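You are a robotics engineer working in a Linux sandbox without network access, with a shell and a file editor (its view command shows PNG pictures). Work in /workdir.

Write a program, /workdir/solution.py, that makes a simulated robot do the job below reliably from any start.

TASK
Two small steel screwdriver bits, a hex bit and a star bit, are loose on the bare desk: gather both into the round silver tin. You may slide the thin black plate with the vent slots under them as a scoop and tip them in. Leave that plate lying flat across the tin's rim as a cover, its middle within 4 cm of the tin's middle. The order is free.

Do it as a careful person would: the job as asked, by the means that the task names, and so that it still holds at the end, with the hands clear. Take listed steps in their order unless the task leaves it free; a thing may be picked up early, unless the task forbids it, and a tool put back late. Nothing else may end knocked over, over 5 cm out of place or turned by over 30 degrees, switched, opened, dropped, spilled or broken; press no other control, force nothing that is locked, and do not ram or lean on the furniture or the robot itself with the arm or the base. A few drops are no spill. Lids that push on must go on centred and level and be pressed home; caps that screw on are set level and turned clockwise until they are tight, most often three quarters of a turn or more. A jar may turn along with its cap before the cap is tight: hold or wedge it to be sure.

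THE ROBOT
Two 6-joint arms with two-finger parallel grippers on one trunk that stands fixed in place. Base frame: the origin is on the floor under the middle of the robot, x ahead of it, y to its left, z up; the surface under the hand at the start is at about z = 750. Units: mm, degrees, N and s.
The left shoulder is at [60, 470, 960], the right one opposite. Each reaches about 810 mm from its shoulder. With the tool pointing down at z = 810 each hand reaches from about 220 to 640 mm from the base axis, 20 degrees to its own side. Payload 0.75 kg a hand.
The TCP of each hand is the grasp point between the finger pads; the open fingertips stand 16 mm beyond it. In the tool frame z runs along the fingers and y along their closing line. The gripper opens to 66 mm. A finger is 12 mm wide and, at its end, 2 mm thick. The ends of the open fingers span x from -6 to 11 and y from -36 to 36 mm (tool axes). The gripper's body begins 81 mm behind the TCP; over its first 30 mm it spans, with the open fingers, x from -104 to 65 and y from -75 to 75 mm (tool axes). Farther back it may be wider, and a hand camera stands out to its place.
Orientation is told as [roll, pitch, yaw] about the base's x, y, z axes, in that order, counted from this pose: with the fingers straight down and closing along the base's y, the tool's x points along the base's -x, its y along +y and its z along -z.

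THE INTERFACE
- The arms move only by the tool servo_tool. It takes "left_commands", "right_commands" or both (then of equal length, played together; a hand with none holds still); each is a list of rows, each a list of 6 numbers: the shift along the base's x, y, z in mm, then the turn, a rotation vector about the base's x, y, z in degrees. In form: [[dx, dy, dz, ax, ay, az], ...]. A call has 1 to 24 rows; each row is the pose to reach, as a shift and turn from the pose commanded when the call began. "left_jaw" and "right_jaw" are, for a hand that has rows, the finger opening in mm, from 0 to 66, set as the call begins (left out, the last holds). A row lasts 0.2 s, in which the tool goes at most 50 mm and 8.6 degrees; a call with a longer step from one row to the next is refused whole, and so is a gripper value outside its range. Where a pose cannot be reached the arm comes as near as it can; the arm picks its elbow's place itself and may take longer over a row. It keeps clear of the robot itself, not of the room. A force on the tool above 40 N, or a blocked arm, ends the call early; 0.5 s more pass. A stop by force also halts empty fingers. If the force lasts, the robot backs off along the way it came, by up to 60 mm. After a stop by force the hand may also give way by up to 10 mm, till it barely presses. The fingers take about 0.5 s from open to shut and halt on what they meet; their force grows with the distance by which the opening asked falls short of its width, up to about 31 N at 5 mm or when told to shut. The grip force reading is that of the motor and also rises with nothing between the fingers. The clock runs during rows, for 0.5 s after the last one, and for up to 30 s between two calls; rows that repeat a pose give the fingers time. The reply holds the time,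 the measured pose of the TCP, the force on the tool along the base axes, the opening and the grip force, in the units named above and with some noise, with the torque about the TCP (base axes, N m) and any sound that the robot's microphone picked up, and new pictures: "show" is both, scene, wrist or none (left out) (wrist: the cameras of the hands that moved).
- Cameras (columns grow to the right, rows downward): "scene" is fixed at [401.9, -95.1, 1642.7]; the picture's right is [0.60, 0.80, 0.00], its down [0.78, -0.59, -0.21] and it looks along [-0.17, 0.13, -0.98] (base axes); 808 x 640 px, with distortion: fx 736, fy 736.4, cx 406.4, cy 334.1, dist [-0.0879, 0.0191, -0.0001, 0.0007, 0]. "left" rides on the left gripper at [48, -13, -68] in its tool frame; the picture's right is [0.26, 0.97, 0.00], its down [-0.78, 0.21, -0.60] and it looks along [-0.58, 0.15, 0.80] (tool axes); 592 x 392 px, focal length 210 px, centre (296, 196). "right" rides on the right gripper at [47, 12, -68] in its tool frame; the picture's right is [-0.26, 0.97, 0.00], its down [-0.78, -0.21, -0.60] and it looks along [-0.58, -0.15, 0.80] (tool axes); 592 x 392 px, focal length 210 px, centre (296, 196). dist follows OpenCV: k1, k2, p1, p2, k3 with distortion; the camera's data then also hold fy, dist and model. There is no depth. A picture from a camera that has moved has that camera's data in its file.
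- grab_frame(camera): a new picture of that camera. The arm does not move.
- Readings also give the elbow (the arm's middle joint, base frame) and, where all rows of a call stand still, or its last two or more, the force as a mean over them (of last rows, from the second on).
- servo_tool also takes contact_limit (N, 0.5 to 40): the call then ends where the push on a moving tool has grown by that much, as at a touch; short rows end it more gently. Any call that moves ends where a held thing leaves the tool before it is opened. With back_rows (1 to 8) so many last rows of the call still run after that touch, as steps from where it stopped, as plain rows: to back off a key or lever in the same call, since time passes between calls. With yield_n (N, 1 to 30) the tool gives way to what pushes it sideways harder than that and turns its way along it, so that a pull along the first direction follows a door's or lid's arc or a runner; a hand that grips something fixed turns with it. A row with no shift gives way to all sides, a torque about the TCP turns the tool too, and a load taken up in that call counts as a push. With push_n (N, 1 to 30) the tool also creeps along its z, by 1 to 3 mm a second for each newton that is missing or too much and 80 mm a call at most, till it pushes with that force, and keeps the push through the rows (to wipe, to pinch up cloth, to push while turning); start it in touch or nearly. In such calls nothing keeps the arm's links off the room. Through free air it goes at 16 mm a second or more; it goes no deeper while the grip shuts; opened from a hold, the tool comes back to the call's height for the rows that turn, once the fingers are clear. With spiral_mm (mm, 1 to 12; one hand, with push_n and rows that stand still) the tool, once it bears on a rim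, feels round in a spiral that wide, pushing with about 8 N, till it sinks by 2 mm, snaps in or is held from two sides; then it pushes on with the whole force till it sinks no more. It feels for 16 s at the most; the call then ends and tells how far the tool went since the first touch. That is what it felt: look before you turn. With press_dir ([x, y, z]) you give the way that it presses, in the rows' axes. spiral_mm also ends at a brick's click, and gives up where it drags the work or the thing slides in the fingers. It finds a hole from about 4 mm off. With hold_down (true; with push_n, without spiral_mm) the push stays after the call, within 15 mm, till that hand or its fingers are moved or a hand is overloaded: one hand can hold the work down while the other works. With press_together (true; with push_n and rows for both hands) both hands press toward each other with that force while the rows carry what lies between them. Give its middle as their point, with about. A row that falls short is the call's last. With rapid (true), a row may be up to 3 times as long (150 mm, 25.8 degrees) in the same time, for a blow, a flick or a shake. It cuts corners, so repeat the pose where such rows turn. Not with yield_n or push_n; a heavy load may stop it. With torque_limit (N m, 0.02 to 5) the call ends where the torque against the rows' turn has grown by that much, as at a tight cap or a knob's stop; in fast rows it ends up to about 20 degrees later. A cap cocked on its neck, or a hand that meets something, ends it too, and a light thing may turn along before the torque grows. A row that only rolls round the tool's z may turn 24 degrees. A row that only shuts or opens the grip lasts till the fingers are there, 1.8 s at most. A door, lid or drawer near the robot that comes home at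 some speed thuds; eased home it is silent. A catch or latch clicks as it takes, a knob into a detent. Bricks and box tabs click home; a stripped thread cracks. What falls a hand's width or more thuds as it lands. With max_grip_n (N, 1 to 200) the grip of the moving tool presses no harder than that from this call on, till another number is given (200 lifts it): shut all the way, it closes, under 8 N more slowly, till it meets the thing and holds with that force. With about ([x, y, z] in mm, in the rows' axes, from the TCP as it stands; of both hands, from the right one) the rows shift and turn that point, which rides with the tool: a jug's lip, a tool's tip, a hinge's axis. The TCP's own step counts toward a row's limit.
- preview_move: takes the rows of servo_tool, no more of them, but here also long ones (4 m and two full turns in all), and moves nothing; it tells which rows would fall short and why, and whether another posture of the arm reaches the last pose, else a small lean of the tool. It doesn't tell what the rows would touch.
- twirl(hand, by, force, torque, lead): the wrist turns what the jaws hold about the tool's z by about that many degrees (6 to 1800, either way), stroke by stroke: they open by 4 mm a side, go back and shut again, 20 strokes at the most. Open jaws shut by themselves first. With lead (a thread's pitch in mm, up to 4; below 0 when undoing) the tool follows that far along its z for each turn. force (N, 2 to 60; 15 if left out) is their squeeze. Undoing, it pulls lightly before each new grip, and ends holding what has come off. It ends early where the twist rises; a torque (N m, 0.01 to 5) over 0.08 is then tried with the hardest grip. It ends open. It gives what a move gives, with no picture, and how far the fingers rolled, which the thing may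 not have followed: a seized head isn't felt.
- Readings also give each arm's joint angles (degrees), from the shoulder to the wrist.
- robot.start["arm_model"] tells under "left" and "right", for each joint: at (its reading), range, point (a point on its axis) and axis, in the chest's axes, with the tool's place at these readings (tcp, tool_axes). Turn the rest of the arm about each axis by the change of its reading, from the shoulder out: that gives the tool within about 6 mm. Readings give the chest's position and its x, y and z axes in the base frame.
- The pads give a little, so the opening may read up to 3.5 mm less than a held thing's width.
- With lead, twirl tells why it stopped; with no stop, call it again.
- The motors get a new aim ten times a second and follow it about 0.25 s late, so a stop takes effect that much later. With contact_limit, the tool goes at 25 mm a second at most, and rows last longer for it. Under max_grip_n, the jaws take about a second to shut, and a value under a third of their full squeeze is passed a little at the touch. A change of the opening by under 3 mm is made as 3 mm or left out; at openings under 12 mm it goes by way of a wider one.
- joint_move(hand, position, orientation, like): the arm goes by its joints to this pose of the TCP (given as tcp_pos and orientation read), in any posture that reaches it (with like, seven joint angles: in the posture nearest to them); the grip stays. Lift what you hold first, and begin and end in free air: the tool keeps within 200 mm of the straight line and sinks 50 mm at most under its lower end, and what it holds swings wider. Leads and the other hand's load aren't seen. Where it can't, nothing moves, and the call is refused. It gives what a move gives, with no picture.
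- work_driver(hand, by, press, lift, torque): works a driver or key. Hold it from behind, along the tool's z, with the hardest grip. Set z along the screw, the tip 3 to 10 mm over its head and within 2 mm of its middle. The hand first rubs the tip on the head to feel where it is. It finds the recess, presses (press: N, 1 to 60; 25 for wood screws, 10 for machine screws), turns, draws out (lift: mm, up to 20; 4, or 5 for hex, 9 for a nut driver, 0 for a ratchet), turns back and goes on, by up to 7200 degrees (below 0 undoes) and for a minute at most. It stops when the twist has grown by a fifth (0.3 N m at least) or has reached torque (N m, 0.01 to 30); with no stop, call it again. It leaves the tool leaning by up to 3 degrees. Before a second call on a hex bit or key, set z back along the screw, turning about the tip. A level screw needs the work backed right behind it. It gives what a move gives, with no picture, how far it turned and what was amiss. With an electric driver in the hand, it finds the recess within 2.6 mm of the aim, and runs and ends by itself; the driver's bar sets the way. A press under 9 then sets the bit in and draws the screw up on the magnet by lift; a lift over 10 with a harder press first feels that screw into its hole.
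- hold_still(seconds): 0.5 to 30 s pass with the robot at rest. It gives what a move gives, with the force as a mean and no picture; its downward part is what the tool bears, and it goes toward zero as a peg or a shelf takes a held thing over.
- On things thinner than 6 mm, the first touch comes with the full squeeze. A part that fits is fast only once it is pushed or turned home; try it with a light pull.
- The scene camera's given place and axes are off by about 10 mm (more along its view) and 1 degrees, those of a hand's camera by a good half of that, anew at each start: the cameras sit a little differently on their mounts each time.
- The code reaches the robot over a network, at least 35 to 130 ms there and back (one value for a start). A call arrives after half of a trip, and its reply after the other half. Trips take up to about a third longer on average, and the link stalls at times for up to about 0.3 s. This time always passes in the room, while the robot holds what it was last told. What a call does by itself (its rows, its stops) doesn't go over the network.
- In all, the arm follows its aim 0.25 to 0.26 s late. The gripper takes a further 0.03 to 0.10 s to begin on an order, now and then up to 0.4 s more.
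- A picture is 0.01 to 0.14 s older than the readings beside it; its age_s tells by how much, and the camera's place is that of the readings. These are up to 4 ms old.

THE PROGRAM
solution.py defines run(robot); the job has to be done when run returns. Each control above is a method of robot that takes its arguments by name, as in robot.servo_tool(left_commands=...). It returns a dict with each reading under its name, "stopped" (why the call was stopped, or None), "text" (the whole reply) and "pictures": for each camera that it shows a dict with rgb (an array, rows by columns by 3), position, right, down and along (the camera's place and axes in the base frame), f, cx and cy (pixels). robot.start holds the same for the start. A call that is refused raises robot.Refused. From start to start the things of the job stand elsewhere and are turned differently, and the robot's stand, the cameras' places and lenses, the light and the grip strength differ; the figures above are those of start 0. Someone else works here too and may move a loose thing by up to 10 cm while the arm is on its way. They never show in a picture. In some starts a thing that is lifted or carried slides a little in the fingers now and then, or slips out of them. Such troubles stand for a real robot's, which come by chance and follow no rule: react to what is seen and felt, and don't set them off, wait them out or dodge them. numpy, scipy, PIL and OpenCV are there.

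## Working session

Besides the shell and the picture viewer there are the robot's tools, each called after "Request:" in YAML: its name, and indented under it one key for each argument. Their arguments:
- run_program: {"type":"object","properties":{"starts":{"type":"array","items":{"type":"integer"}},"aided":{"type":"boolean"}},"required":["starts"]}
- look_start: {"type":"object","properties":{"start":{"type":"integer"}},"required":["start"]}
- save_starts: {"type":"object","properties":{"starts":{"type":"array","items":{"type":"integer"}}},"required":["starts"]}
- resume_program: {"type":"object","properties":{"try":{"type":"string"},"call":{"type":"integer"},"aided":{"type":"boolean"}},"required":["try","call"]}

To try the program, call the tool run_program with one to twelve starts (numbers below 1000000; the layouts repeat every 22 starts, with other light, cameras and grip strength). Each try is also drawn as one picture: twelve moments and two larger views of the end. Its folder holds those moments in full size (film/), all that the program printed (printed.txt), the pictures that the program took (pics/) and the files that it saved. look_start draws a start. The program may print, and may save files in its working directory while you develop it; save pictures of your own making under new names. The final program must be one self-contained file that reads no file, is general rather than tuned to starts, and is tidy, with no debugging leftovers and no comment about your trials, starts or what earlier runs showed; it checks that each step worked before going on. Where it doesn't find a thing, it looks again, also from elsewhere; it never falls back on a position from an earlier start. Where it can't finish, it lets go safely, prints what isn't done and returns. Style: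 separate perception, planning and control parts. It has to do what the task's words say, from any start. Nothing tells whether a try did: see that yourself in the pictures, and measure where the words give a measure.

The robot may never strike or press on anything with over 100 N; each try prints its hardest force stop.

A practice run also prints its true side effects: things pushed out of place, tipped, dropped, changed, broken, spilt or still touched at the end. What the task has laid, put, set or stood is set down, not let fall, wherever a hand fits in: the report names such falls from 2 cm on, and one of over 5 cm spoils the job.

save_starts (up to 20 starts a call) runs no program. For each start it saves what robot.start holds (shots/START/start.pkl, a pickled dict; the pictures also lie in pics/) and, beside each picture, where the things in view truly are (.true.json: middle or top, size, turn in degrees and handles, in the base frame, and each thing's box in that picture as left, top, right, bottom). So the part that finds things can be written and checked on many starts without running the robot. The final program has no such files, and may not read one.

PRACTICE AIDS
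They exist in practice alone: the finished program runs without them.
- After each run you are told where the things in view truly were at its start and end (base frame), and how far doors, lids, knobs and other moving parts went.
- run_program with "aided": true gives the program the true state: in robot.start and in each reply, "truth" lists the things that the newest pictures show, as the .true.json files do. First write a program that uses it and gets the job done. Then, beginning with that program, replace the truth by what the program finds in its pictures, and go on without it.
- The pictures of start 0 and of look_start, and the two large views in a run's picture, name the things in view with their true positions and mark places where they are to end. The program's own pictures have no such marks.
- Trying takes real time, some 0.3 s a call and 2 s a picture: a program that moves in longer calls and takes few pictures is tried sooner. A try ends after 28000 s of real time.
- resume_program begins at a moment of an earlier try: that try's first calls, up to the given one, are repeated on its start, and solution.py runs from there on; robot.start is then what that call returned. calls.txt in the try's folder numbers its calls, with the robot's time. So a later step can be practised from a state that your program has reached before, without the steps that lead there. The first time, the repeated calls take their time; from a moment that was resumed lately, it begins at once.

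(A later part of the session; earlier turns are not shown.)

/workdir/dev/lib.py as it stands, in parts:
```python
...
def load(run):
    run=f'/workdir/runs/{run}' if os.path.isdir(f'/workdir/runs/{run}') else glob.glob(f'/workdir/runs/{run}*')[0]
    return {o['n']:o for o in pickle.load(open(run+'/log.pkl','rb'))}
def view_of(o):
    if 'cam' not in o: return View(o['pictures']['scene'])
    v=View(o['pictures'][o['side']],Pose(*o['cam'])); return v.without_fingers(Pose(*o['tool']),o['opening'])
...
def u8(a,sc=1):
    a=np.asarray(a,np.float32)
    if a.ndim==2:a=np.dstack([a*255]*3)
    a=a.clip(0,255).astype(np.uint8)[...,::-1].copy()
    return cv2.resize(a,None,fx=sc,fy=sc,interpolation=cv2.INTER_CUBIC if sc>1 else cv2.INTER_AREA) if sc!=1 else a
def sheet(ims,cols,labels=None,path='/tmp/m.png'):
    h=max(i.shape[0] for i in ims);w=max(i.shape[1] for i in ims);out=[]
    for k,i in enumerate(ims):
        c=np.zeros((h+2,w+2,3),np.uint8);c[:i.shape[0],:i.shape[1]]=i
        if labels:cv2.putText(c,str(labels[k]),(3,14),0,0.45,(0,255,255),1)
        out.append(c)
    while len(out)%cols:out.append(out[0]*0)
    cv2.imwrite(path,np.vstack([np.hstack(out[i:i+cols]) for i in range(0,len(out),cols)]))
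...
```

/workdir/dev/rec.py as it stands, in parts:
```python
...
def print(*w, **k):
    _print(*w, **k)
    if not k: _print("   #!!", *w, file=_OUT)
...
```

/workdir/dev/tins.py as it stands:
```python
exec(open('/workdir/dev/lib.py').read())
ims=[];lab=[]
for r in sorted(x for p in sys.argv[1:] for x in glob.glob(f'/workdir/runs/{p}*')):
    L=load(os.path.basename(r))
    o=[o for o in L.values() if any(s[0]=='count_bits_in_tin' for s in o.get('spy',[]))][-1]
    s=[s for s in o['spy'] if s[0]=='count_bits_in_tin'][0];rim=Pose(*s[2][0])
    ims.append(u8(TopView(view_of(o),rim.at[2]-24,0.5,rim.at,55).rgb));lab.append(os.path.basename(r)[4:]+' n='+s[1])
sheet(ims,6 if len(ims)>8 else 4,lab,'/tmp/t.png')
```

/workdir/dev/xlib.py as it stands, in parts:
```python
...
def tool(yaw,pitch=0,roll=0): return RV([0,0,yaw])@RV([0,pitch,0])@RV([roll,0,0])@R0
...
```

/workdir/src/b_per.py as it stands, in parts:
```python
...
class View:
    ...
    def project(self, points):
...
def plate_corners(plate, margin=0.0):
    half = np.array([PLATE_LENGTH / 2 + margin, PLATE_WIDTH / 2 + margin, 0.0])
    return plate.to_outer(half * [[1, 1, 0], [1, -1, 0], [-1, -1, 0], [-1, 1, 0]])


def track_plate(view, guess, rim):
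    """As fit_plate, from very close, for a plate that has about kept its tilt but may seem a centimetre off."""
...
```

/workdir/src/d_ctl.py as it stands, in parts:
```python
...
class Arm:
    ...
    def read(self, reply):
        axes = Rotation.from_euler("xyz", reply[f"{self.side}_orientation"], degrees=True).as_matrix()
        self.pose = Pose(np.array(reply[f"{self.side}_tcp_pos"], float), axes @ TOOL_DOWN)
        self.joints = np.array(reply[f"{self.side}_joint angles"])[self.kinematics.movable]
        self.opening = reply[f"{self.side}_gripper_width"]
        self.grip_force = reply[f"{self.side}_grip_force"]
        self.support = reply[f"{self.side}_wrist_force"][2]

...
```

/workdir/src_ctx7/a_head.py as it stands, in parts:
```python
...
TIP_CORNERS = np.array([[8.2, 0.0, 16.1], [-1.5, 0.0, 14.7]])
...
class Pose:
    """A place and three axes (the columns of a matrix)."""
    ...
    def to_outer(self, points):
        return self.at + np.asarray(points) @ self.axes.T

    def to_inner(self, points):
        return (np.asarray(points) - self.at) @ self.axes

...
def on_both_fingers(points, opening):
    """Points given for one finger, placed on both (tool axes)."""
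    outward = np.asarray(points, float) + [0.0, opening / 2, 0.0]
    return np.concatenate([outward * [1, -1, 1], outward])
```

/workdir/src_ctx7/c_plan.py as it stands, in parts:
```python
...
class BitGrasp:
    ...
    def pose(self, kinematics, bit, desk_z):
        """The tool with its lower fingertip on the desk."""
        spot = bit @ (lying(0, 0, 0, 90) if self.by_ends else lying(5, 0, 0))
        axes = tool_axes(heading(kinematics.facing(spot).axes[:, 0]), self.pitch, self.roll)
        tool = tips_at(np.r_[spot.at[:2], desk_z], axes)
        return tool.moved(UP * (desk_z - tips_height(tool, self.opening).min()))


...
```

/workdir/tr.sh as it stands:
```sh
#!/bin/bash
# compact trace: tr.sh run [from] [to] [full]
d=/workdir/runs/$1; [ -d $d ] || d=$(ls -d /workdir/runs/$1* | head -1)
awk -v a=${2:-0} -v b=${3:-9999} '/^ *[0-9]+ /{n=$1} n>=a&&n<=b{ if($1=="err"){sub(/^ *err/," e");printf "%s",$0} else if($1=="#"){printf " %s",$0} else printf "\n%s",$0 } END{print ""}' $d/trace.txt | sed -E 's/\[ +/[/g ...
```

Request:
run_program:
  starts: [80,81,82,83,84,85,86,87,88,89]

```text
start 80: the program ran to its end; ended at 200 s after 124 calls; force stops 0; side effects: none; picture: runs/029_start80/film.png
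truly, at the start (base frame, mm): hex bit middle [496.0, -90.0, 752.0], turned -90.0 degrees; screw tin middle [392.0, -41.0, 764.0], turned -167.0 degrees; star bit middle [466.0, 100.0, 752.0], turned -90.0 degrees; memory cover middle [400.0, 180.0, 751.0], turned -90.0 degrees; rubber pad middle [367.0, -58.0, 753.0], turned -82.0 degrees; dusting brush middle [468.0, -181.0, 756.0], turned 23.0 degrees; toothbrush middle [492.0, -233.0, 756.0], turned 21.0 degrees; long flat screwdriver middle [534.0, -266.0, 763.0], turned 30.0 degrees; plain netbook right touchpad button middle [354.0, 443.0, 775.0], slid to -0.0 (shut 0.0, open 1.0); stickered netbook lid middle [598.0, 268.0, 782.0], turned to -0.0 degrees (shut 0.0, open 115.0); stickered netbook top cover middle [593.0, 267.0, 765.0], turned -80.0 degrees; stickered netbook middle [605.0, 269.0, 762.0], turned -80.0 degrees; charging plug middle [686.0, -160.0, 756.0], turned 8.0 degrees; plain netbook left touchpad button middle [335.0, 478.0, 775.0], slid to -0.0 (shut 0.0, open 1.0); spare netbook keyboard middle [435.0, -480.0, 752.0], turned -86.0 degrees
truly, at the end (base frame, mm): screw tin middle [392.0, -41.0, 764.0], turned -167.0 degrees; memory cover middle [391.0, -49.0, 778.0], turned -97.0 degrees; spare netbook keyboard middle [435.0, -480.0, 752.0], turned -86.0 degrees; toothbrush middle [492.0, -233.0, 756.0], turned 21.0 degrees; dusting brush middle [468.0, -181.0, 756.0], turned 23.0 degrees
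truly, parts that move: plain netbook right touchpad button slides from 0 (shut) to 1 (open) mm: -0 at the start, -0 to -0 on the way, -0 at the end; stickered netbook lid turns from 0 (shut) to 115 (open) degrees: -0 at the start, -0 to -0 on the way, -0 at the end; plain netbook left touchpad button slides from 0 (shut) to 1 (open) mm: -0 at the start, -0 to -0 on the way, -0 at the end; plain netbook lid turns from 0 (shut) to 115 (open) degrees: 134.3 at the start, 134.3 to 134.3 on the way, 134.3 at the end; parts box lid turns from 0 (shut) to 105 (open) degrees: -0 at the start, -0 to -0 on the way, -0 at the end; stickered netbook left touchpad button slides from 0 (shut) to 1 (open) mm: -0 at the start, -0 to -0 on the way, -0 at the end; stickered netbook right touchpad button slides from 0 (shut) to 1 (open) mm: -0 at the start, -0 to -0 on the way, -0 at the end; power supply switch turns from -12 (shut) to 12 (open) degrees: -12 at the start, -12 to -12 on the way, -12 at the end

start 81: the program ran to its end; ended at 235 s after 157 calls; force stops 0; side effects: none; picture: runs/029_start81/film.png
truly, at the start (base frame, mm): hex bit middle [446.0, -140.0, 752.0], turned -90.0 degrees; screw tin middle [433.0, -36.0, 764.0], turned -11.0 degrees; star bit middle [416.0, 50.0, 752.0], turned -90.0 degrees; memory cover middle [350.0, 130.0, 751.0], turned -90.0 degrees; dusting brush middle [418.0, -231.0, 756.0], turned 23.0 degrees; rubber pad middle [463.0, -31.0, 753.0], turned 74.0 degrees; toothbrush middle [442.0, -283.0, 756.0], turned 21.0 degrees; stickered netbook right touchpad button middle [459.0, 181.0, 775.0], slid to -0.0 (shut 0.0, open 1.0); stickered netbook left touchpad button middle [452.0, 221.0, 775.0], slid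 to -0.0 (shut 0.0, open 1.0); long flat screwdriver middle [484.0, -316.0, 763.0], turned 30.0 degrees; stickered netbook lid middle [548.0, 218.0, 782.0], turned to -0.0 degrees (shut 0.0, open 115.0); stickered netbook top cover middle [543.0, 217.0, 765.0], turned -80.0 degrees; plain netbook right touchpad button middle [304.0, 393.0, 775.0], slid to -0.0 (shut 0.0, open 1.0); stickered netbook middle [555.0, 219.0, 762.0], turned -80.0 degrees; charging plug middle [636.0, -210.0, 756.0], turned 8.0 degrees; plain netbook left touchpad button middle [285.0, 428.0, 775.0], slid to -0.0 (shut 0.0, open 1.0)
truly, at the end (base frame, mm): screw tin middle [433.0, -37.0, 764.0], turned -11.0 degrees; memory cover middle [432.0, -40.0, 778.0], turned -67.0 degrees; plain netbook top cover middle [365.0, 449.0, 765.0], turned -61.0 degrees; plain netbook middle [370.0, 452.0, 761.0], turned -61.0 degrees; spare netbook keyboard middle [385.0, -530.0, 752.0], turned -86.0 degrees; toothbrush middle [442.0, -283.0, 756.0], turned 21.0 degrees; dusting brush middle [418.0, -231.0, 756.0], turned 23.0 degrees; long flat screwdriver middle [484.0, -316.0, 763.0], turned 30.0 degrees; stickered netbook lid middle [548.0, 218.0, 782.0], turned to -0.0 degrees (shut 0.0, open 115.0); stickered netbook top cover middle [543.0, 217.0, 765.0], turned -80.0 degrees; stickered netbook middle [555.0, 219.0, 762.0], turned -80.0 degrees
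truly, parts that move: stickered netbook right touchpad button slides from 0 (shut) to 1 (open) mm: -0 at the start, -0 to -0 on the way, -0 at the end; stickered netbook left touchpad button slides from 0 (shut) to 1 (open) mm: -0 at the start, -0 to -0 on the way, -0 at the end; stickered netbook lid turns from 0 (shut) to 115 (open) degrees: -0 at the start, -0 to -0 on the way, -0 at the end; plain netbook right touchpad button slides from 0 (shut) to 1 (open) mm: -0 at the start, -0 to -0 on the way, -0 at the end; plain netbook left touchpad button slides from 0 (shut) to 1 (open) mm: -0 at the start, -0 to -0 on the way, -0 at the end; plain netbook lid turns from 0 (shut) to 115 (open) degrees: 134.3 at the start, 134.3 to 134.3 on the way, 134.3 at the end; power supply switch turns from -12 (shut) to 12 (open) degrees: -12 at the start, -12 to -12 on the way, -12 at the end; voltage dial turns from 0 (shut) to 240 (open) degrees: 0 at the start, 0 to 0 on the way, 0 at the end
Trying again: the left arm was stopped: stopped in row 3 (left hand): the held thing left the tool; the commanded pose is now the measured one.
Trying again: the left arm was stopped: stopped in row 6 (left hand): the held thing left the tool; the commanded pose is now the measured one.

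start 82: the program ran to its end; ended at 157 s after 112 calls; force stops 0; side effects: none; picture: runs/029_start82/film.png
truly, at the start (base frame, mm): hex bit middle [496.0, -140.0, 752.0], turned -90.0 degrees; screw tin middle [445.0, -21.0, 764.0], turned -110.0 degrees; star bit middle [466.0, 50.0, 752.0], turned -90.0 degrees; memory cover middle [400.0, 130.0, 751.0], turned -90.0 degrees; rubber pad middle [446.0, -51.0, 753.0], turned -25.0 degrees; dusting brush middle [468.0, -231.0, 756.0], turned 23.0 degrees; toothbrush middle [492.0, -283.0, 756.0], turned 21.0 degrees; stickered netbook right touchpad button middle [509.0, 181.0, 775.0], slid to -0.0 (shut 0.0, open 1.0); stickered netbook left touchpad button middle [502.0, 221.0, 775.0], slid to -0.0 (shut 0.0, open 1.0); long flat screwdriver middle [534.0, -316.0, 763.0], turned 30.0 degrees; plain netbook right touchpad button middle [354.0, 393.0, 775.0], slid to -0.0 (shut 0.0, open 1.0)
truly, at the end (base frame, mm): screw tin middle [445.0, -21.0, 764.0], turned -110.0 degrees; star bit middle [465.0, -1.0, 754.0], turned 40.0 degrees; memory cover middle [447.0, -25.0, 778.0], turned -71.0 degrees; plain netbook left touchpad button middle [335.0, 428.0, 775.0], slid to -0.0 (shut 0.0, open 1.0); plain netbook right touchpad button middle [354.0, 393.0, 775.0], slid to -0.0 (shut 0.0, open 1.0); plain netbook top cover middle [415.0, 449.0, 765.0], turned -61.0 degrees; plain netbook middle [420.0, 452.0, 761.0], turned -61.0 degrees; spare netbook keyboard middle [435.0, -530.0, 752.0], turned -86.0 degrees; plain netbook power button middle [528.0, 389.0, 776.0], slid to -0.0 (shut 0.0, open 1.0); plain netbook lid middle [548.0, 522.0, 843.0], turned to 134.3 degrees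 (shut 0.0, open 115.0); toothbrush middle [492.0, -283.0, 756.0], turned 21.0 degrees; dusting brush middle [468.0, -231.0, 756.0], turned 23.0 degrees
truly, parts that move: stickered netbook right touchpad button slides from 0 (shut) to 1 (open) mm: -0 at the start, -0 to -0 on the way, -0 at the end; stickered netbook left touchpad button slides from 0 (shut) to 1 (open) mm: -0 at the start, -0 to -0 on the way, -0 at the end; plain netbook right touchpad button slides from 0 (shut) to 1 (open) mm: -0 at the start, -0 to -0 on the way, -0 at the end; plain netbook left touchpad button slides from 0 (shut) to 1 (open) mm: -0 at the start, -0 to -0 on the way, -0 at the end; plain netbook power button slides from 0 (shut) to 1 (open) mm: -0 at the start, -0 to -0 on the way, -0 at the end; plain netbook lid turns from 0 (shut) to 115 (open) degrees: 134.3 at the start, 134.3 to 134.3 on the way, 134.3 at the end; stickered netbook lid turns from 0 (shut) to 115 (open) degrees: -0 at the start, -0 to -0 on the way, -0 at the end; power supply switch turns from -12 (shut) to 12 (open) degrees: -12 at the start, -12 to -12 on the way, -12 at the end

start 83: the program ran to its end; ended at 149 s after 100 calls; force stops 0; side effects: none; picture: runs/029_start83/film.png
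truly, at the start (base frame, mm): hex bit middle [496.0, -90.0, 752.0], turned -90.0 degrees; screw tin middle [420.0, 15.0, 764.0], turned -140.0 degrees; star bit middle [466.0, 100.0, 752.0], turned -90.0 degrees; memory cover middle [400.0, 180.0, 751.0], turned -90.0 degrees; stickered netbook right touchpad button middle [509.0, 232.0, 775.0], slid to -0.0 (shut 0.0, open 1.0); stickered netbook left touchpad button middle [502.0, 271.0, 775.0], slid to -0.0 (shut 0.0, open 1.0); rubber pad middle [405.0, -12.0, 753.0], turned -55.0 degrees; dusting brush middle [468.0, -181.0, 756.0], turned 23.0 degrees; stickered netbook lid middle [598.0, 268.0, 782.0], turned to -0.0 degrees (shut 0.0, open 115.0); stickered netbook top cover middle [593.0, 267.0, 765.0], turned -80.0 degrees; stickered netbook middle [605.0, 269.0, 762.0], turned -80.0 degrees; plain netbook right touchpad button middle [354.0, 443.0, 775.0], slid to -0.0 (shut 0.0, open 1.0); toothbrush middle [492.0, -233.0, 756.0], turned 21.0 degrees; plain netbook left touchpad button middle [335.0, 478.0, 775.0], slid to -0.0 (shut 0.0, open 1.0); plain netbook power button middle [528.0, 440.0, 776.0], slid to -0.0 (shut 0.0, open 1.0); plain netbook top cover middle [415.0, 499.0, 765.0], turned -61.0 degrees
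truly, at the end (base frame, mm): screw tin middle [420.0, 15.0, 764.0], turned -140.0 degrees; memory cover middle [419.0, 13.0, 778.0], turned -85.0 degrees; plain netbook right touchpad button middle [354.0, 443.0, 775.0], slid to -0.0 (shut 0.0, open 1.0); plain netbook left touchpad button middle [335.0, 478.0, 775.0], slid to -0.0 (shut 0.0, open 1.0); plain netbook top cover middle [415.0, 499.0, 765.0], turned -61.0 degrees; plain netbook middle [420.0, 502.0, 761.0], turned -61.0 degrees; spare netbook keyboard middle [435.0, -480.0, 752.0], turned -86.0 degrees; plain netbook power button middle [528.0, 440.0, 776.0], slid to -0.0 (shut 0.0, open 1.0); toothbrush middle [492.0, -233.0, 756.0], turned 21.0 degrees; plain netbook lid middle [548.0, 572.0, 843.0], turned to 134.3 degrees (shut 0.0, open 115.0); dusting brush middle [468.0, -181.0, 756.0], turned 23.0 degrees
truly, parts that move: stickered netbook right touchpad button slides from 0 (shut) to 1 (open) mm: -0 at the start, -0 to -0 on the way, -0 at the end; stickered netbook left touchpad button slides from 0 (shut) to 1 (open) mm: -0 at the start, -0 to -0 on the way, -0 at the end; stickered netbook lid turns from 0 (shut) to 115 (open) degrees: -0 at the start, -0 to -0 on the way, -0 at the end; plain netbook right touchpad button slides from 0 (shut) to 1 (open) mm: -0 at the start, -0 to -0 on the way, -0 at the end; plain netbook left touchpad button slides from 0 (shut) to 1 (open) mm: -0 at the start, -0 to -0 on the way, -0 at the end; plain netbook power button slides from 0 (shut) to 1 (open) mm: -0 at the start, -0 to -0 on the way, -0 at the end; plain netbook lid turns from 0 (shut) to 115 (open) degrees: 134.3 at the start, 134.3 to 134.3 on the way, 134.3 at the end; power supply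 switch turns from -12 (shut) to 12 (open) degrees: -12 at the start, -12 to -12 on the way, -12 at the end

start 84: the program ran to its end; ended at 158 s after 103 calls; force stops 0; side effects: none; picture: runs/029_start84/film.png
truly, at the start (base frame, mm): hex bit middle [496.0, -140.0, 752.0], turned -90.0 degrees; screw tin middle [396.0, -42.0, 764.0], turned -12.0 degrees; star bit middle [466.0, 50.0, 752.0], turned -90.0 degrees; memory cover middle [400.0, 130.0, 751.0], turned -90.0 degrees; dusting brush middle [468.0, -231.0, 756.0], turned 23.0 degrees; toothbrush middle [492.0, -283.0, 756.0], turned 21.0 degrees; rubber pad middle [426.0, -37.0, 753.0], turned 73.0 degrees; stickered netbook right touchpad button middle [509.0, 181.0, 775.0], slid to -0.0 (shut 0.0, open 1.0); long flat screwdriver middle [534.0, -316.0, 763.0], turned 30.0 degrees; stickered netbook left touchpad button middle [502.0, 221.0, 775.0], slid to -0.0 (shut 0.0, open 1.0); plain netbook right touchpad button middle [354.0, 393.0, 775.0], slid to -0.0 (shut 0.0, open 1.0); stickered netbook lid middle [598.0, 218.0, 782.0], turned to -0.0 degrees (shut 0.0, open 115.0); stickered netbook top cover middle [593.0, 217.0, 765.0], turned -80.0 degrees; plain netbook left touchpad button middle [335.0, 428.0, 775.0], slid to -0.0 (shut 0.0, open 1.0); stickered netbook middle [605.0, 219.0, 762.0], turned -80.0 degrees; charging plug middle [686.0, -210.0, 756.0], turned 8.0 degrees
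truly, at the end (base frame, mm): screw tin middle [396.0, -42.0, 764.0], turned -12.0 degrees; memory cover middle [393.0, -44.0, 778.0], turned -94.0 degrees; plain netbook left touchpad button middle [335.0, 428.0, 775.0], slid to -0.0 (shut 0.0, open 1.0); plain netbook right touchpad button middle [354.0, 393.0, 775.0], slid to -0.0 (shut 0.0, open 1.0); plain netbook top cover middle [415.0, 449.0, 765.0], turned -61.0 degrees; plain netbook middle [420.0, 452.0, 761.0], turned -61.0 degrees; spare netbook keyboard middle [435.0, -530.0, 752.0], turned -86.0 degrees; plain netbook power button middle [528.0, 389.0, 776.0], slid to -0.0 (shut 0.0, open 1.0); plain netbook lid middle [548.0, 522.0, 843.0], turned to 134.3 degrees (shut 0.0, open 115.0); toothbrush middle [492.0, -283.0, 756.0], turned 21.0 degrees; stickered netbook left touchpad button middle [502.0, 221.0, 775.0], slid to -0.0 (shut 0.0, open 1.0); dusting brush middle [468.0, -231.0, 756.0], turned 23.0 degrees; stickered netbook right touchpad button middle [509.0, 181.0, 775.0], slid to -0.0 (shut 0.0, open 1.0)
truly, parts that move: stickered netbook right touchpad button slides from 0 (shut) to 1 (open) mm: -0 at the start, -0 to -0 on the way, -0 at the end; stickered netbook left touchpad button slides from 0 (shut) to 1 (open) mm: -0 at the start, -0 to -0 on the way, -0 at the end; plain netbook right touchpad button slides from 0 (shut) to 1 (open) mm: -0 at the start, -0 to -0 on the way, -0 at the end; stickered netbook lid turns from 0 (shut) to 115 (open) degrees: -0 at the start, -0 to -0 on the way, -0 at the end; plain netbook left touchpad button slides from 0 (shut) to 1 (open) mm: -0 at the start, -0 to -0 on the way, -0 at the end; plain netbook power button slides from 0 (shut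) to 1 (open) mm: -0 at the start, -0 to -0 on the way, -0 at the end; plain netbook lid turns from 0 (shut) to 115 (open) degrees: 134.3 at the start, 134.3 to 134.3 on the way, 134.3 at the end; power supply switch turns from -12 (shut) to 12 (open) degrees: -12 at the start, -12 to -12 on the way, -12 at the end

start 85: the program ran to its end; ended at 157 s after 109 calls; force stops 0; side effects: none; picture: runs/029_start85/film.png
truly, at the start (base frame, mm): hex bit middle [446.0, -140.0, 752.0], turned -90.0 degrees; screw tin middle [389.0, -24.0, 764.0], turned 105.0 degrees; star bit middle [416.0, 50.0, 752.0], turned -90.0 degrees; memory cover middle [350.0, 130.0, 751.0], turned -90.0 degrees; stickered netbook right touchpad button middle [459.0, 181.0, 775.0], slid to -0.0 (shut 0.0, open 1.0); stickered netbook left touchpad button middle [452.0, 221.0, 775.0], slid to -0.0 (shut 0.0, open 1.0); rubber pad middle [371.0, 0.0, 753.0], turned -170.0 degrees; stickered netbook lid middle [548.0, 218.0, 782.0], turned to -0.0 degrees (shut 0.0, open 115.0); stickered netbook top cover middle [543.0, 217.0, 765.0], turned -80.0 degrees; stickered netbook middle [555.0, 219.0, 762.0], turned -80.0 degrees; dusting brush middle [418.0, -231.0, 756.0], turned 23.0 degrees; toothbrush middle [442.0, -283.0, 756.0], turned 21.0 degrees; plain netbook right touchpad button middle [304.0, 393.0, 775.0], slid to -0.0 (shut 0.0, open 1.0); plain netbook left touchpad button middle [285.0, 428.0, 775.0], slid to -0.0 (shut 0.0, open 1.0); long flat screwdriver middle [484.0, -316.0, 763.0], turned 30.0 degrees; plain netbook top cover middle [365.0, 449.0, 765.0], turned -61.0 degrees
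truly, at the end (base frame, mm): screw tin middle [389.0, -25.0, 764.0], turned 105.0 degrees; star bit middle [396.0, -17.0, 754.0], turned -145.0 degrees; memory cover middle [391.0, -26.0, 778.0], turned -75.0 degrees; plain netbook left touchpad button middle [285.0, 428.0, 775.0], slid to -0.0 (shut 0.0, open 1.0); plain netbook right touchpad button middle [304.0, 393.0, 775.0], slid to -0.0 (shut 0.0, open 1.0); plain netbook top cover middle [365.0, 449.0, 765.0], turned -61.0 degrees; plain netbook middle [370.0, 452.0, 761.0], turned -61.0 degrees; spare netbook keyboard middle [385.0, -530.0, 752.0], turned -86.0 degrees; plain netbook power button middle [478.0, 389.0, 776.0], slid to -0.0 (shut 0.0, open 1.0); plain netbook lid middle [498.0, 522.0, 843.0], turned to 134.3 degrees (shut 0.0, open 115.0); toothbrush middle [442.0, -283.0, 756.0], turned 21.0 degrees; stickered netbook left touchpad button middle [452.0, 221.0, 775.0], slid to -0.0 (shut 0.0, open 1.0); dusting brush middle [418.0, -231.0, 756.0], turned 23.0 degrees; stickered netbook right touchpad button middle [459.0, 181.0, 775.0], slid to -0.0 (shut 0.0, open 1.0); long flat screwdriver middle [484.0, -316.0, 763.0], turned 30.0 degrees; stickered netbook lid middle [548.0, 218.0, 782.0], turned to -0.0 degrees (shut 0.0, open 115.0)
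truly, parts that move: stickered netbook right touchpad button slides from 0 (shut) to 1 (open) mm: -0 at the start, -0 to -0 on the way, -0 at the end; stickered netbook left touchpad button slides from 0 (shut) to 1 (open) mm: -0 at the start, -0 to -0 on the way, -0 at the end; stickered netbook lid turns from 0 (shut) to 115 (open) degrees: -0 at the start, -0 to -0 on the way, -0 at the end; plain netbook right touchpad button slides from 0 (shut) to 1 (open) mm: -0 at the start, -0 to -0 on the way, -0 at the end; plain netbook left touchpad button slides from 0 (shut) to 1 (open) mm: -0 at the start, -0 to -0 on the way, -0 at the end; plain netbook lid turns from 0 (shut) to 115 (open) degrees: 134.3 at the start, 134.3 to 134.3 on the way, 134.3 at the end; plain netbook power button slides from 0 (shut) to 1 (open) mm: -0 at the start, -0 to -0 on the way, -0 at the end

start 86: the program ran to its end; ended at 157 s after 105 calls; force stops 0; side effects: none; picture: runs/029_start86/film.png
truly, at the start (base frame, mm): hex bit middle [446.0, -190.0, 752.0], turned -90.0 degrees; screw tin middle [384.0, -70.0, 764.0], turned -107.0 degrees; star bit middle [416.0, 0.0, 752.0], turned -90.0 degrees; memory cover middle [350.0, 80.0, 751.0], turned -90.0 degrees; stickered netbook right touchpad button middle [459.0, 131.0, 775.0], slid to -0.0 (shut 0.0, open 1.0); stickered netbook left touchpad button middle [452.0, 171.0, 775.0], slid to -0.0 (shut 0.0, open 1.0); rubber pad middle [386.0, -100.0, 753.0], turned -22.0 degrees; stickered netbook lid middle [548.0, 168.0, 782.0], turned to -0.0 degrees (shut 0.0, open 115.0); stickered netbook top cover middle [543.0, 167.0, 765.0], turned -80.0 degrees; stickered netbook middle [555.0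, 169.0, 762.0], turned -80.0 degrees; plain netbook right touchpad button middle [304.0, 343.0, 775.0], slid to -0.0 (shut 0.0, open 1.0); plain netbook power button middle [478.0, 339.0, 776.0], slid to -0.0 (shut 0.0, open 1.0); plain netbook left touchpad button middle [285.0, 378.0, 775.0], slid to -0.0 (shut 0.0, open 1.0); dusting brush middle [418.0, -281.0, 756.0], turned 23.0 degrees; plain netbook top cover middle [365.0, 399.0, 765.0], turned -61.0 degrees; plain netbook middle [370.0, 402.0, 761.0], turned -61.0 degrees
truly, at the end (base frame, mm): screw tin middle [384.0, -70.0, 764.0], turned -107.0 degrees; memory cover middle [385.0, -71.0, 778.0], turned -76.0 degrees; plain netbook left touchpad button middle [285.0, 378.0, 775.0], slid to -0.0 (shut 0.0, open 1.0); plain netbook right touchpad button middle [304.0, 343.0, 775.0], slid to -0.0 (shut 0.0, open 1.0); plain netbook top cover middle [365.0, 399.0, 765.0], turned -61.0 degrees; plain netbook middle [370.0, 402.0, 761.0], turned -61.0 degrees; plain netbook lid middle [498.0, 472.0, 843.0], turned to 134.3 degrees (shut 0.0, open 115.0); toothbrush middle [442.0, -333.0, 756.0], turned 21.0 degrees; plain netbook power button middle [478.0, 339.0, 776.0], slid to -0.0 (shut 0.0, open 1.0); dusting brush middle [418.0, -281.0, 756.0], turned 23.0 degrees; spare netbook keyboard middle [385.0, -580.0, 752.0], turned -86.0 degrees; long flat screwdriver middle [484.0, -366.0, 763.0], turned 30.0 degrees
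truly, parts that move: stickered netbook right touchpad button slides from 0 (shut) to 1 (open) mm: -0 at the start, -0 to -0 on the way, -0 at the end; stickered netbook left touchpad button slides from 0 (shut) to 1 (open) mm: -0 at the start, -0 to -0 on the way, -0 at the end; stickered netbook lid turns from 0 (shut) to 115 (open) degrees: -0 at the start, -0 to -0 on the way, -0 at the end; plain netbook right touchpad button slides from 0 (shut) to 1 (open) mm: -0 at the start, -0 to -0 on the way, -0 at the end; plain netbook power button slides from 0 (shut) to 1 (open) mm: -0 at the start, -0 to -0 on the way, -0 at the end; plain netbook left touchpad button slides from 0 (shut) to 1 (open) mm: -0 at the start, -0 to -0 on the way, -0 at the end; plain netbook lid turns from 0 (shut) to 115 (open) degrees: 134.3 at the start, 134.3 to 134.3 on the way, 134.3 at the end; power supply switch turns from -12 (shut) to 12 (open) degrees: -12 at the start, -12 to -12 on the way, -12 at the end

start 87: the program ran to its end; ended at 177 s after 125 calls; force stops 0; side effects: none; picture: runs/029_start87/film.png
truly, at the start (base frame, mm): hex bit middle [446.0, -140.0, 752.0], turned -90.0 degrees; screw tin middle [400.0, -13.0, 764.0], turned -111.0 degrees; star bit middle [416.0, 50.0, 752.0], turned -90.0 degrees; memory cover middle [350.0, 130.0, 751.0], turned -90.0 degrees; stickered netbook right touchpad button middle [459.0, 181.0, 775.0], slid to -0.0 (shut 0.0, open 1.0); stickered netbook left touchpad button middle [452.0, 221.0, 775.0], slid to -0.0 (shut 0.0, open 1.0); dusting brush middle [418.0, -231.0, 756.0], turned 23.0 degrees; toothbrush middle [442.0, -283.0, 756.0], turned 21.0 degrees; stickered netbook lid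 middle [548.0, 218.0, 782.0], turned to -0.0 degrees (shut 0.0, open 115.0); stickered netbook top cover middle [543.0, 217.0, 765.0], turned -80.0 degrees; stickered netbook middle [555.0, 219.0, 762.0], turned -80.0 degrees; plain netbook right touchpad button middle [304.0, 393.0, 775.0], slid to -0.0 (shut 0.0, open 1.0); long flat screwdriver middle [484.0, -316.0, 763.0], turned 30.0 degrees; plain netbook left touchpad button middle [285.0, 428.0, 775.0], slid to -0.0 (shut 0.0, open 1.0); plain netbook power button middle [478.0, 389.0, 776.0], slid to -0.0 (shut 0.0, open 1.0); plain netbook top cover middle [365.0, 449.0, 765.0], turned -61.0 degrees
truly, at the end (base frame, mm): screw tin middle [400.0, -14.0, 764.0], turned -111.0 degrees; memory cover middle [396.0, -16.0, 778.0], turned -73.0 degrees; plain netbook left touchpad button middle [285.0, 428.0, 775.0], slid to -0.0 (shut 0.0, open 1.0); plain netbook right touchpad button middle [304.0, 393.0, 775.0], slid to -0.0 (shut 0.0, open 1.0); plain netbook top cover middle [365.0, 449.0, 765.0], turned -61.0 degrees; plain netbook middle [370.0, 452.0, 761.0], turned -61.0 degrees; spare netbook keyboard middle [385.0, -530.0, 752.0], turned -86.0 degrees; plain netbook lid middle [498.0, 522.0, 843.0], turned to 134.3 degrees (shut 0.0, open 115.0); plain netbook power button middle [478.0, 389.0, 776.0], slid to -0.0 (shut 0.0, open 1.0); toothbrush middle [442.0, -283.0, 756.0], turned 21.0 degrees; dusting brush middle [418.0, -231.0, 756.0], turned 23.0 degrees; long flat screwdriver middle [484.0, -316.0, 763.0], turned 30.0 degrees; stickered netbook lid middle [548.0, 218.0, 782.0], turned to -0.0 degrees (shut 0.0, open 115.0); stickered netbook top cover middle [543.0, 217.0, 765.0],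 turned -80.0 degrees; stickered netbook middle [555.0, 219.0, 762.0], turned -80.0 degrees
truly, parts that move: stickered netbook right touchpad button slides from 0 (shut) to 1 (open) mm: -0 at the start, -0 to -0 on the way, -0 at the end; stickered netbook left touchpad button slides from 0 (shut) to 1 (open) mm: -0 at the start, -0 to -0 on the way, -0 at the end; stickered netbook lid turns from 0 (shut) to 115 (open) degrees: -0 at the start, -0 to -0 on the way, -0 at the end; plain netbook right touchpad button slides from 0 (shut) to 1 (open) mm: -0 at the start, -0 to -0 on the way, -0 at the end; plain netbook left touchpad button slides from 0 (shut) to 1 (open) mm: -0 at the start, -0 to -0 on the way, -0 at the end; plain netbook power button slides from 0 (shut) to 1 (open) mm: -0 at the start, -0 to -0 on the way, -0 at the end; plain netbook lid turns from 0 (shut) to 115 (open) degrees: 134.3 at the start, 134.3 to 134.3 on the way, 134.3 at the end
Trying again: the left arm was stopped: stopped in row 6 (left hand): the held thing left the tool; the commanded pose is now the measured one.

start 88: the program ran to its end; ended at 253 s after 177 calls; force stops 0; side effects: none; picture: runs/029_start88/film.png
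truly, at the start (base frame, mm): hex bit middle [446.0, -140.0, 752.0], turned -90.0 degrees; screw tin middle [394.0, -24.0, 764.0], turned 93.0 degrees; star bit middle [416.0, 50.0, 752.0], turned -90.0 degrees; memory cover middle [350.0, 130.0, 751.0], turned -90.0 degrees; stickered netbook right touchpad button middle [459.0, 181.0, 775.0], slid to -0.0 (shut 0.0, open 1.0); dusting brush middle [418.0, -231.0, 756.0], turned 23.0 degrees; toothbrush middle [442.0, -283.0, 756.0], turned 21.0 degrees; stickered netbook lid middle [548.0, 218.0, 782.0], turned to -0.0 degrees (shut 0.0, open 115.0); stickered netbook top cover middle [543.0, 217.0, 765.0], turned -80.0 degrees; stickered netbook middle [555.0, 219.0, 762.0], turned -80.0 degrees; long flat screwdriver middle [484.0, -316.0, 763.0], turned 30.0 degrees; plain netbook right touchpad button middle [304.0, 393.0, 775.0], slid to -0.0 (shut 0.0, open 1.0); rubber pad middle [381.0, 4.0, 753.0], turned 178.0 degrees; plain netbook left touchpad button middle [285.0, 428.0, 775.0], slid to -0.0 (shut 0.0, open 1.0); plain netbook top cover middle [365.0, 449.0, 765.0], turned -61.0 degrees; plain netbook middle [370.0, 452.0, 761.0], turned -61.0 degrees
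truly, at the end (base frame, mm): screw tin middle [394.0, -25.0, 764.0], turned 93.0 degrees; memory cover middle [396.0, -25.0, 778.0], turned -92.0 degrees; plain netbook left touchpad button middle [285.0, 428.0, 775.0], slid to -0.0 (shut 0.0, open 1.0); plain netbook right touchpad button middle [304.0, 393.0, 775.0], slid to -0.0 (shut 0.0, open 1.0); plain netbook top cover middle [365.0, 449.0, 765.0], turned -61.0 degrees; plain netbook middle [370.0, 452.0, 761.0], turned -61.0 degrees; spare netbook keyboard middle [385.0, -530.0, 752.0], turned -86.0 degrees; plain netbook power button middle [478.0, 389.0, 776.0], slid to -0.0 (shut 0.0, open 1.0); plain netbook lid middle [498.0, 522.0, 843.0], turned to 134.3 degrees (shut 0.0, open 115.0); toothbrush middle [442.0, -283.0, 756.0], turned 21.0 degrees; dusting brush middle [418.0, -231.0, 756.0], turned 23.0 degrees; long flat screwdriver middle [484.0, -316.0, 763.0], turned 30.0 degrees; stickered netbook lid middle [548.0, 218.0, 782.0], turned to -0.0 degrees (shut 0.0, open 115.0); stickered netbook top cover middle [543.0, 217.0, 765.0], turned -80.0 degrees; stickered netbook middle [555.0, 219.0, 762.0], turned -80.0 degrees
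truly, parts that move: stickered netbook right touchpad button slides from 0 (shut) to 1 (open) mm: -0 at the start, -0 to -0 on the way, -0 at the end; stickered netbook lid turns from 0 (shut) to 115 (open) degrees: -0 at the start, -0 to -0 on the way, -0 at the end; plain netbook right touchpad button slides from 0 (shut) to 1 (open) mm: -0 at the start, -0 to -0 on the way, -0 at the end; plain netbook left touchpad button slides from 0 (shut) to 1 (open) mm: -0 at the start, -0 to -0 on the way, -0 at the end; plain netbook lid turns from 0 (shut) to 115 (open) degrees: 134.3 at the start, 134.3 to 134.3 on the way, 134.3 at the end; plain netbook power button slides from 0 (shut) to 1 (open) mm: -0 at the start, -0 to -0 on the way, -0 at the end; stickered netbook left touchpad button slides from 0 (shut) to 1 (open) mm: -0 at the start, -0 to -0 on the way, -0 at the end
Trying again: the left arm was stopped: stopped in row 6 (left hand): the held thing left the tool; the commanded pose is now the measured one.
Trying again: the plate is no longer where it was.
Trying again: the left arm was stopped: stopped in row 5 (left hand): the held thing left the tool; the commanded pose is now the measured one.

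start 89: the program ran to its end; ended at 341 s after 234 calls; force stops 0; side effects: none; picture: runs/029_start89/film.png
truly, at the start (base frame, mm): hex bit middle [446.0, -140.0, 752.0], turned -90.0 degrees; screw tin middle [391.0, -50.0, 764.0], turned 45.0 degrees; star bit middle [416.0, 50.0, 752.0], turned -90.0 degrees; memory cover middle [350.0, 130.0, 751.0], turned -90.0 degrees; stickered netbook left touchpad button middle [452.0, 221.0, 775.0], slid to -0.0 (shut 0.0, open 1.0); stickered netbook right touchpad button middle [459.0, 181.0, 775.0], slid to -0.0 (shut 0.0, open 1.0); stickered netbook lid middle [548.0, 218.0, 782.0], turned to -0.0 degrees (shut 0.0, open 115.0); stickered netbook top cover middle [543.0, 217.0, 765.0], turned -80.0 degrees; stickered netbook middle [555.0, 219.0, 762.0], turned -80.0 degrees; rubber pad middle [403.0, -22.0, 753.0], turned 131.0 degrees; plain netbook right touchpad button middle [304.0, 393.0, 775.0], slid to -0.0 (shut 0.0, open 1.0); dusting brush middle [418.0, -231.0, 756.0], turned 23.0 degrees; plain netbook left touchpad button middle [285.0, 428.0, 775.0], slid to -0.0 (shut 0.0, open 1.0); toothbrush middle [442.0, -283.0, 756.0], turned 21.0 degrees; plain netbook top cover middle [365.0, 449.0, 765.0], turned -61.0 degrees; plain netbook middle [370.0, 452.0, 761.0], turned -61.0 degrees
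truly, at the end (base frame, mm): screw tin middle [392.0, -52.0, 764.0], turned 46.0 degrees; memory cover middle [394.0, -51.0, 778.0], turned -68.0 degrees; plain netbook top cover middle [365.0, 449.0, 765.0], turned -61.0 degrees; plain netbook middle [370.0, 452.0, 761.0], turned -61.0 degrees; spare netbook keyboard middle [385.0, -530.0, 752.0], turned -86.0 degrees; toothbrush middle [442.0, -283.0, 756.0], turned 21.0 degrees; stickered netbook left touchpad button middle [452.0, 221.0, 775.0], slid to -0.0 (shut 0.0, open 1.0); dusting brush middle [418.0, -231.0, 756.0], turned 23.0 degrees; stickered netbook right touchpad button middle [459.0, 181.0, 775.0], slid to -0.0 (shut 0.0, open 1.0); long flat screwdriver middle [484.0, -316.0, 763.0], turned 30.0 degrees; stickered netbook lid middle [548.0, 218.0, 782.0], turned to -0.0 degrees (shut 0.0, open 115.0); stickered netbook top cover middle [543.0, 217.0, 765.0], turned -80.0 degrees; stickered netbook middle [555.0, 219.0, 762.0], turned -80.0 degrees
truly, parts that move: stickered netbook left touchpad button slides from 0 (shut) to 1 (open) mm: -0 at the start, -0 to -0 on the way, -0 at the end; stickered netbook right touchpad button slides from 0 (shut) to 1 (open) mm: -0 at the start, -0 to -0 on the way, -0 at the end; stickered netbook lid turns from 0 (shut) to 115 (open) degrees: -0 at the start, -0 to -0 on the way, -0 at the end; plain netbook right touchpad button slides from 0 (shut) to 1 (open) mm: -0 at the start, -0 to -0 on the way, -0 at the end; plain netbook left touchpad button slides from 0 (shut) to 1 (open) mm: -0 at the start, -0 to -0 on the way, -0 at the end; plain netbook lid turns from 0 (shut) to 115 (open) degrees: 134.3 at the start, 134.3 to 134.3 on the way, 134.3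 at the end; power supply switch turns from -12 (shut) to 12 (open) degrees: -12 at the start, -12 to -12 on the way, -12 at the end
Trying again: the right arm was stopped: stopped in row 5 (right hand): the held thing left the tool; the commanded pose is now the measured one.
Trying again: the left arm was stopped: stopped in row 5 (left hand): the held thing left the tool; the commanded pose is now the measured one.
Trying again: the left arm was stopped: stopped in row 3 (left hand): the held thing left the tool; the commanded pose is now the measured one.
Trying again: the left arm was stopped: stopped in row 5 (left hand): the held thing left the tool; the commanded pose is now the measured one.
Trying again: the left arm was stopped: stopped in row 5 (left hand): the held thing left the tool; the commanded pose is now the measured one.
Trying again: the left arm was stopped: stopped in row 5 (left hand): the held thing left the tool; the commanded pose is now the measured one.
```

```bash
cd /workdir && python3 dev/tins.py 029 && for s in 81 87 88 89; do echo "== $s"; grep -B3 "left the tool; the commanded pose is now the measured one\.$" runs/029_start$s/trace.txt | grep -E "^ *[0-9]+ [lr] " | cut -c1-100; done
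```

```text
== 81
 82 l t126 p[353.8 128.9 811.5] o[ -0.7 -26.1 -86.1] Fz-9.3 w54.2 g33  
 83 l t128 p[359.8 116.5 812.2] o[ -0.5 -26.1 -82.4] Fz-1.2 w47.4 g0 stopped in row 3 (left hand): t
113 l t168 p[358.6 117.6 771.6] o[ -0.5 -26.2 -81.8] Fz7.9 w54.2 g33  
114 l t171 p[358.2 118.9 811.1] o[ -0.8 -25.6 -81.7] Fz-0.3 w47.3 g0 stopped in row 6 (left hand): t
== 87
 82 l t116 p[353.4 129.5 770.3] o[ -1.5 -16.9 -87.2] Fz9.2 w54.2 g32  
 83 l t118 p[351.6 132.  812.4] o[ -1.7 -16.4 -87.2] Fz-0.5 w47.2 g0 stopped in row 6 (left hand): t
== 88
 89 l t131 p[353.7 111.7 810.1] o[  1.9 -13.7 -89.5] Fz2.6 w54.3 g33  
 90 l t133 p[369.1  54.5 809.5] o[  0.3 -14.6 -76. ] Fz-1.4 w47.3 g0 stopped in row 6 (left hand): t
130 l t188 p[366.7  52.8 807.9] o[  1.7 -19.3 -76.5] Fz2.7 w54.1 g33  
131 l t190 p[385.2  -1.5 809.4] o[  0.2 -20.2 -77. ] Fz1.4 w47.3 g0 stopped in row 5 (left hand): th
== 89
 54 r t84 p[393.6 -58.8 774.2] o[0.4 3.8 0.3] Fz0.8 w0.0 g26 stopped in row 5 (right hand): the held
 96 l t149 p[365.2  57.6 815.5] o[ -0.5 -19.9 -78.6] Fz2.2 w54.4 g33  
 97 l t151 p[379.1   5.2 812. ] o[ -0.1 -20.2 -77. ] Fz-0.9 w47.2 g0 stopped in row 5 (left hand): t
119 l t182 p[370.2  42.  813.7] o[ -2.2 -37.2 -77.5] Fz-9.9 w54.4 g33  
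120 l t184 p[375.4  28.  814.8] o[ -1.5 -31.4 -76.1] Fz0.0 w47.2 g0 stopped in row 3 (left hand): th
140 l t212 p[372.9  34.8 781.8] o[ -2.6 -40.1 -76.4] Fz5.6 w54.4 g33  
141 l t214 p[370.4  35.7 815.7] o[ -3.1 -40.  -76.5] Fz0.8 w47.2 g0 stopped in row 5 (left hand): th
162 l t242 p[370.3  33.9 782.1] o[ -3.6 -39.7 -74.1] Fz5.6 w54.4 g34  
163 l t244 p[369.1  33.4 818. ] o[ -3.9 -40.  -74.1] Fz1.2 w47.2 g0 stopped in row 5 (left hand): th
191 l t280 p[367.   34.2 781.3] o[ -3.1 -40.1 -75.1] Fz5.0 w54.4 g33  
192 l t282 p[365.7  34.3 815. ] o[ -3.9 -39.8 -74.9] Fz1.9 w47.2 g0 stopped in row 5 (left hand): th
```

View /tmp/t.png

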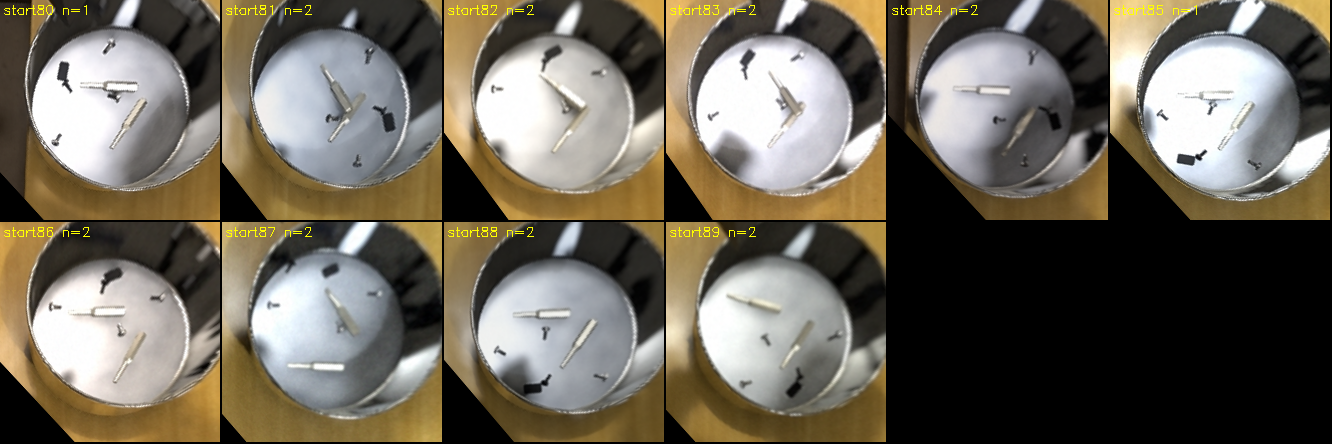

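```bash
cd /workdir && ./tr.sh 029_start89 98 225 | cut -c1-210 | grep -v "scene\|#!!"; cat > /tmp/dbg.py <<'E'
exec(open('/workdir/dev/lib.py').read())
L=load('029_start89');ims=[];lab=[]
for n,o in L.items():
    if o['kind']=='servo_tool' and o['args'].get('left_jaw')==47 and n>100:
        p=L[n-1];v=view_of(p);a=[a for name,r,a in p['spy'] if name=='track_plate'][-1]
        f=track_plate(v,Pose(*a[0]),Pose(*a[1]));tool=Pose(*p['tool'])
        print(n,'tips in plate frame',f.pose.to_inner(tool.to_outer(on_both_fingers(TIP_CORNERS,54))).round(1).tolist())
        im=u8(v.rgb);cv2.polylines(im,[np.round(v.project(plate_corners(f.pose))).astype(np.int32)],True,(0,255,0),1)
        ims.append(im[:260,130:500]);lab.append(n-1)
sheet(ims,3,lab)
E
python3 /tmp/dbg.py
```

```text
105 picture left # find_plate [372 40 753.6]] y102 n[-1.7 15.8] # fit_rim [394.7 -41.4 778.9] y-0 n[1.2 0] 88/92 # covers False # plan_plate_grasps [P(p-20 a0 c2.0)]
107 picture left # track_plate [371.7 31.4 767.9]] 79/87
109 picture left # track_plate [371.7 36.2 767.1]] 81/87
113 picture left # track_plate [373.4 35.5 768.2]] 110/115
117 picture left # track_plate [373.8 35.7 768.7]] 108/113
120 l p[375.4 28 814.8] o[-1.5 -31.4 -76.1] Fz0.0 w47.2 stopped in row 3 (left hand): the held thing left the tool; the commanded pose is now the measured one 
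122 l p[373.5 31.2 827.2] o[-2.2 -30.1 -76] Fz-9.7 w60.5 e [-1.8 3.5 -13.6]
128 picture left # find_plate [374 28 753.6]] y103 n[-2.2 17.7] # fit_rim [394.1 -42 778.8] y-0 n[1.2 0] 83/88 # covers False # plan_plate_grasps [P(p-20 a0 c2.0)]
131 picture left # track_plate [372.3 28.5 767.8]] 73/82
133 picture left # track_plate [373.8 29.1 768.5]] 77/94
135 picture left # track_plate [376.3 24.2 771.1]] 99/115
139 picture left # track_plate [376.6 24.3 771.4]] 93/111
141 l p[370.4 35.7 815.7] o[-3.1 -40 -76.5] Fz0.8 w47.2 stopped in row 5 (left hand): the held thing left the tool; the commanded pose is now the measured one 
143 l p[370.2 37.1 847] o[-3.1 -40 -76.1] Fz-9.3 w60.1 e [-0.9 1.4 6.1]
145 l p[226.4 388.9 1013.5] o[-0.3 0.3 0] Fz-9.5 w65.9 e [-3.7 -1.2 -6.5]
149 picture left # find_plate [370 30 753.6]] y105 n[-3.1 17.5] # fit_rim [394.6 -42.1 778.8] y-0 n[1 0.1] 81/87 # covers False # plan_plate_grasps [P(p-20 a0 c2.0)]
151 picture left # track_plate [367.9 28.8 766.8]] 71/79
153 picture left # track_plate [369.3 29.4 767.5]] 80/95
155 picture left # track_plate [371.9 24.4 770.1]] 102/115
159 picture left # track_plate [372.4 24.7 770.7]] 99/114
161 picture left # track_plate [372.3 24.7 770.7]] 100/113
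163 l p[369.1 33.4 818] o[-3.9 -40 -74.1] Fz1.2 w47.2 stopped in row 5 (left hand): the held thing left the tool; the commanded pose is now the measured one 
168 l p[228.1 391.6 1012.3] o[0 0.9 0.3] Fz-9.4 w65.9 e [-2 1.5 -7.7]
172 picture left # find_plate [370 26 753.6]] y105 n[-2.8 17.5] # fit_rim [394.5 -42.6 778.1] y-0 n[1.1 0.4] 82/87 # covers False # plan_plate_grasps [P(p-20 a0 c2.0)]
176 picture left # track_plate [366.8 27.5 767.4]] 73/82
179 picture left # track_plate [368.2 28 767.9]] 79/95
184 picture left # track_plate [370.6 22.6 770.7]] 100/115
188 picture left # track_plate [371.1 23.2 771]] 96/111
190 picture left # track_plate [371.2 23 770.8]] 93/108
192 l p[365.7 34.3 815] o[-3.9 -39.8 -74.9] Fz1.9 w47.2 stopped in row 5 (left hand): the held thing left the tool; the commanded pose is now the measured one 
200 picture left # find_plate [366 22 753.6]] y104 n[-6.3 16.3] # fit_rim [394.5 -42.2 777.7] y-0 n[0.9 0.1] 82/88 # covers False # plan_plate_grasps [P(p-20 a0 c2.0)]
204 picture left # track_plate [361.4 23 767.9]] 75/79
208 picture left # track_plate [362.4 23.3 768.1]] 79/91
211 picture left # track_plate [365.4 17 770.3]] 94/115
215 picture left # track_plate [366.1 17.6 771.2]] 103/111
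222 picture left # track_plate [394.3 -41.6 800.2]] 98/115 # tin_has_left False
118 tips in plate frame [[-4.7, -28.2, -5.8], [3.9, -28.4, -1.1], [-4.5, 25.7, -3.9], [4.1, 25.5, 0.7]]
140 tips in plate frame [[-10.1, -29.6, -5.2], [-1.4, -29.8, -0.6], [-9.9, 24.4, -3.7], [-1.3, 24.2, 0.9]]
162 tips in plate frame [[-7.4, -28.4, -4.6], [1.2, -28.5, 0.0], [-7.3, 25.6, -4.0], [1.3, 25.5, 0.7]]
191 tips in plate frame [[-11.9, -30.1, -5.4], [-3.2, -30.1, -0.7], [-11.7, 23.9, -4.9], [-3.1, 23.8, -0.3]]
216 tips in plate frame [[-10.6, -29.2, -6.1], [-2.0, -29.5, -1.4], [-10.0, 24.7, -4.6], [-1.4, 24.5, 0.1]]
```

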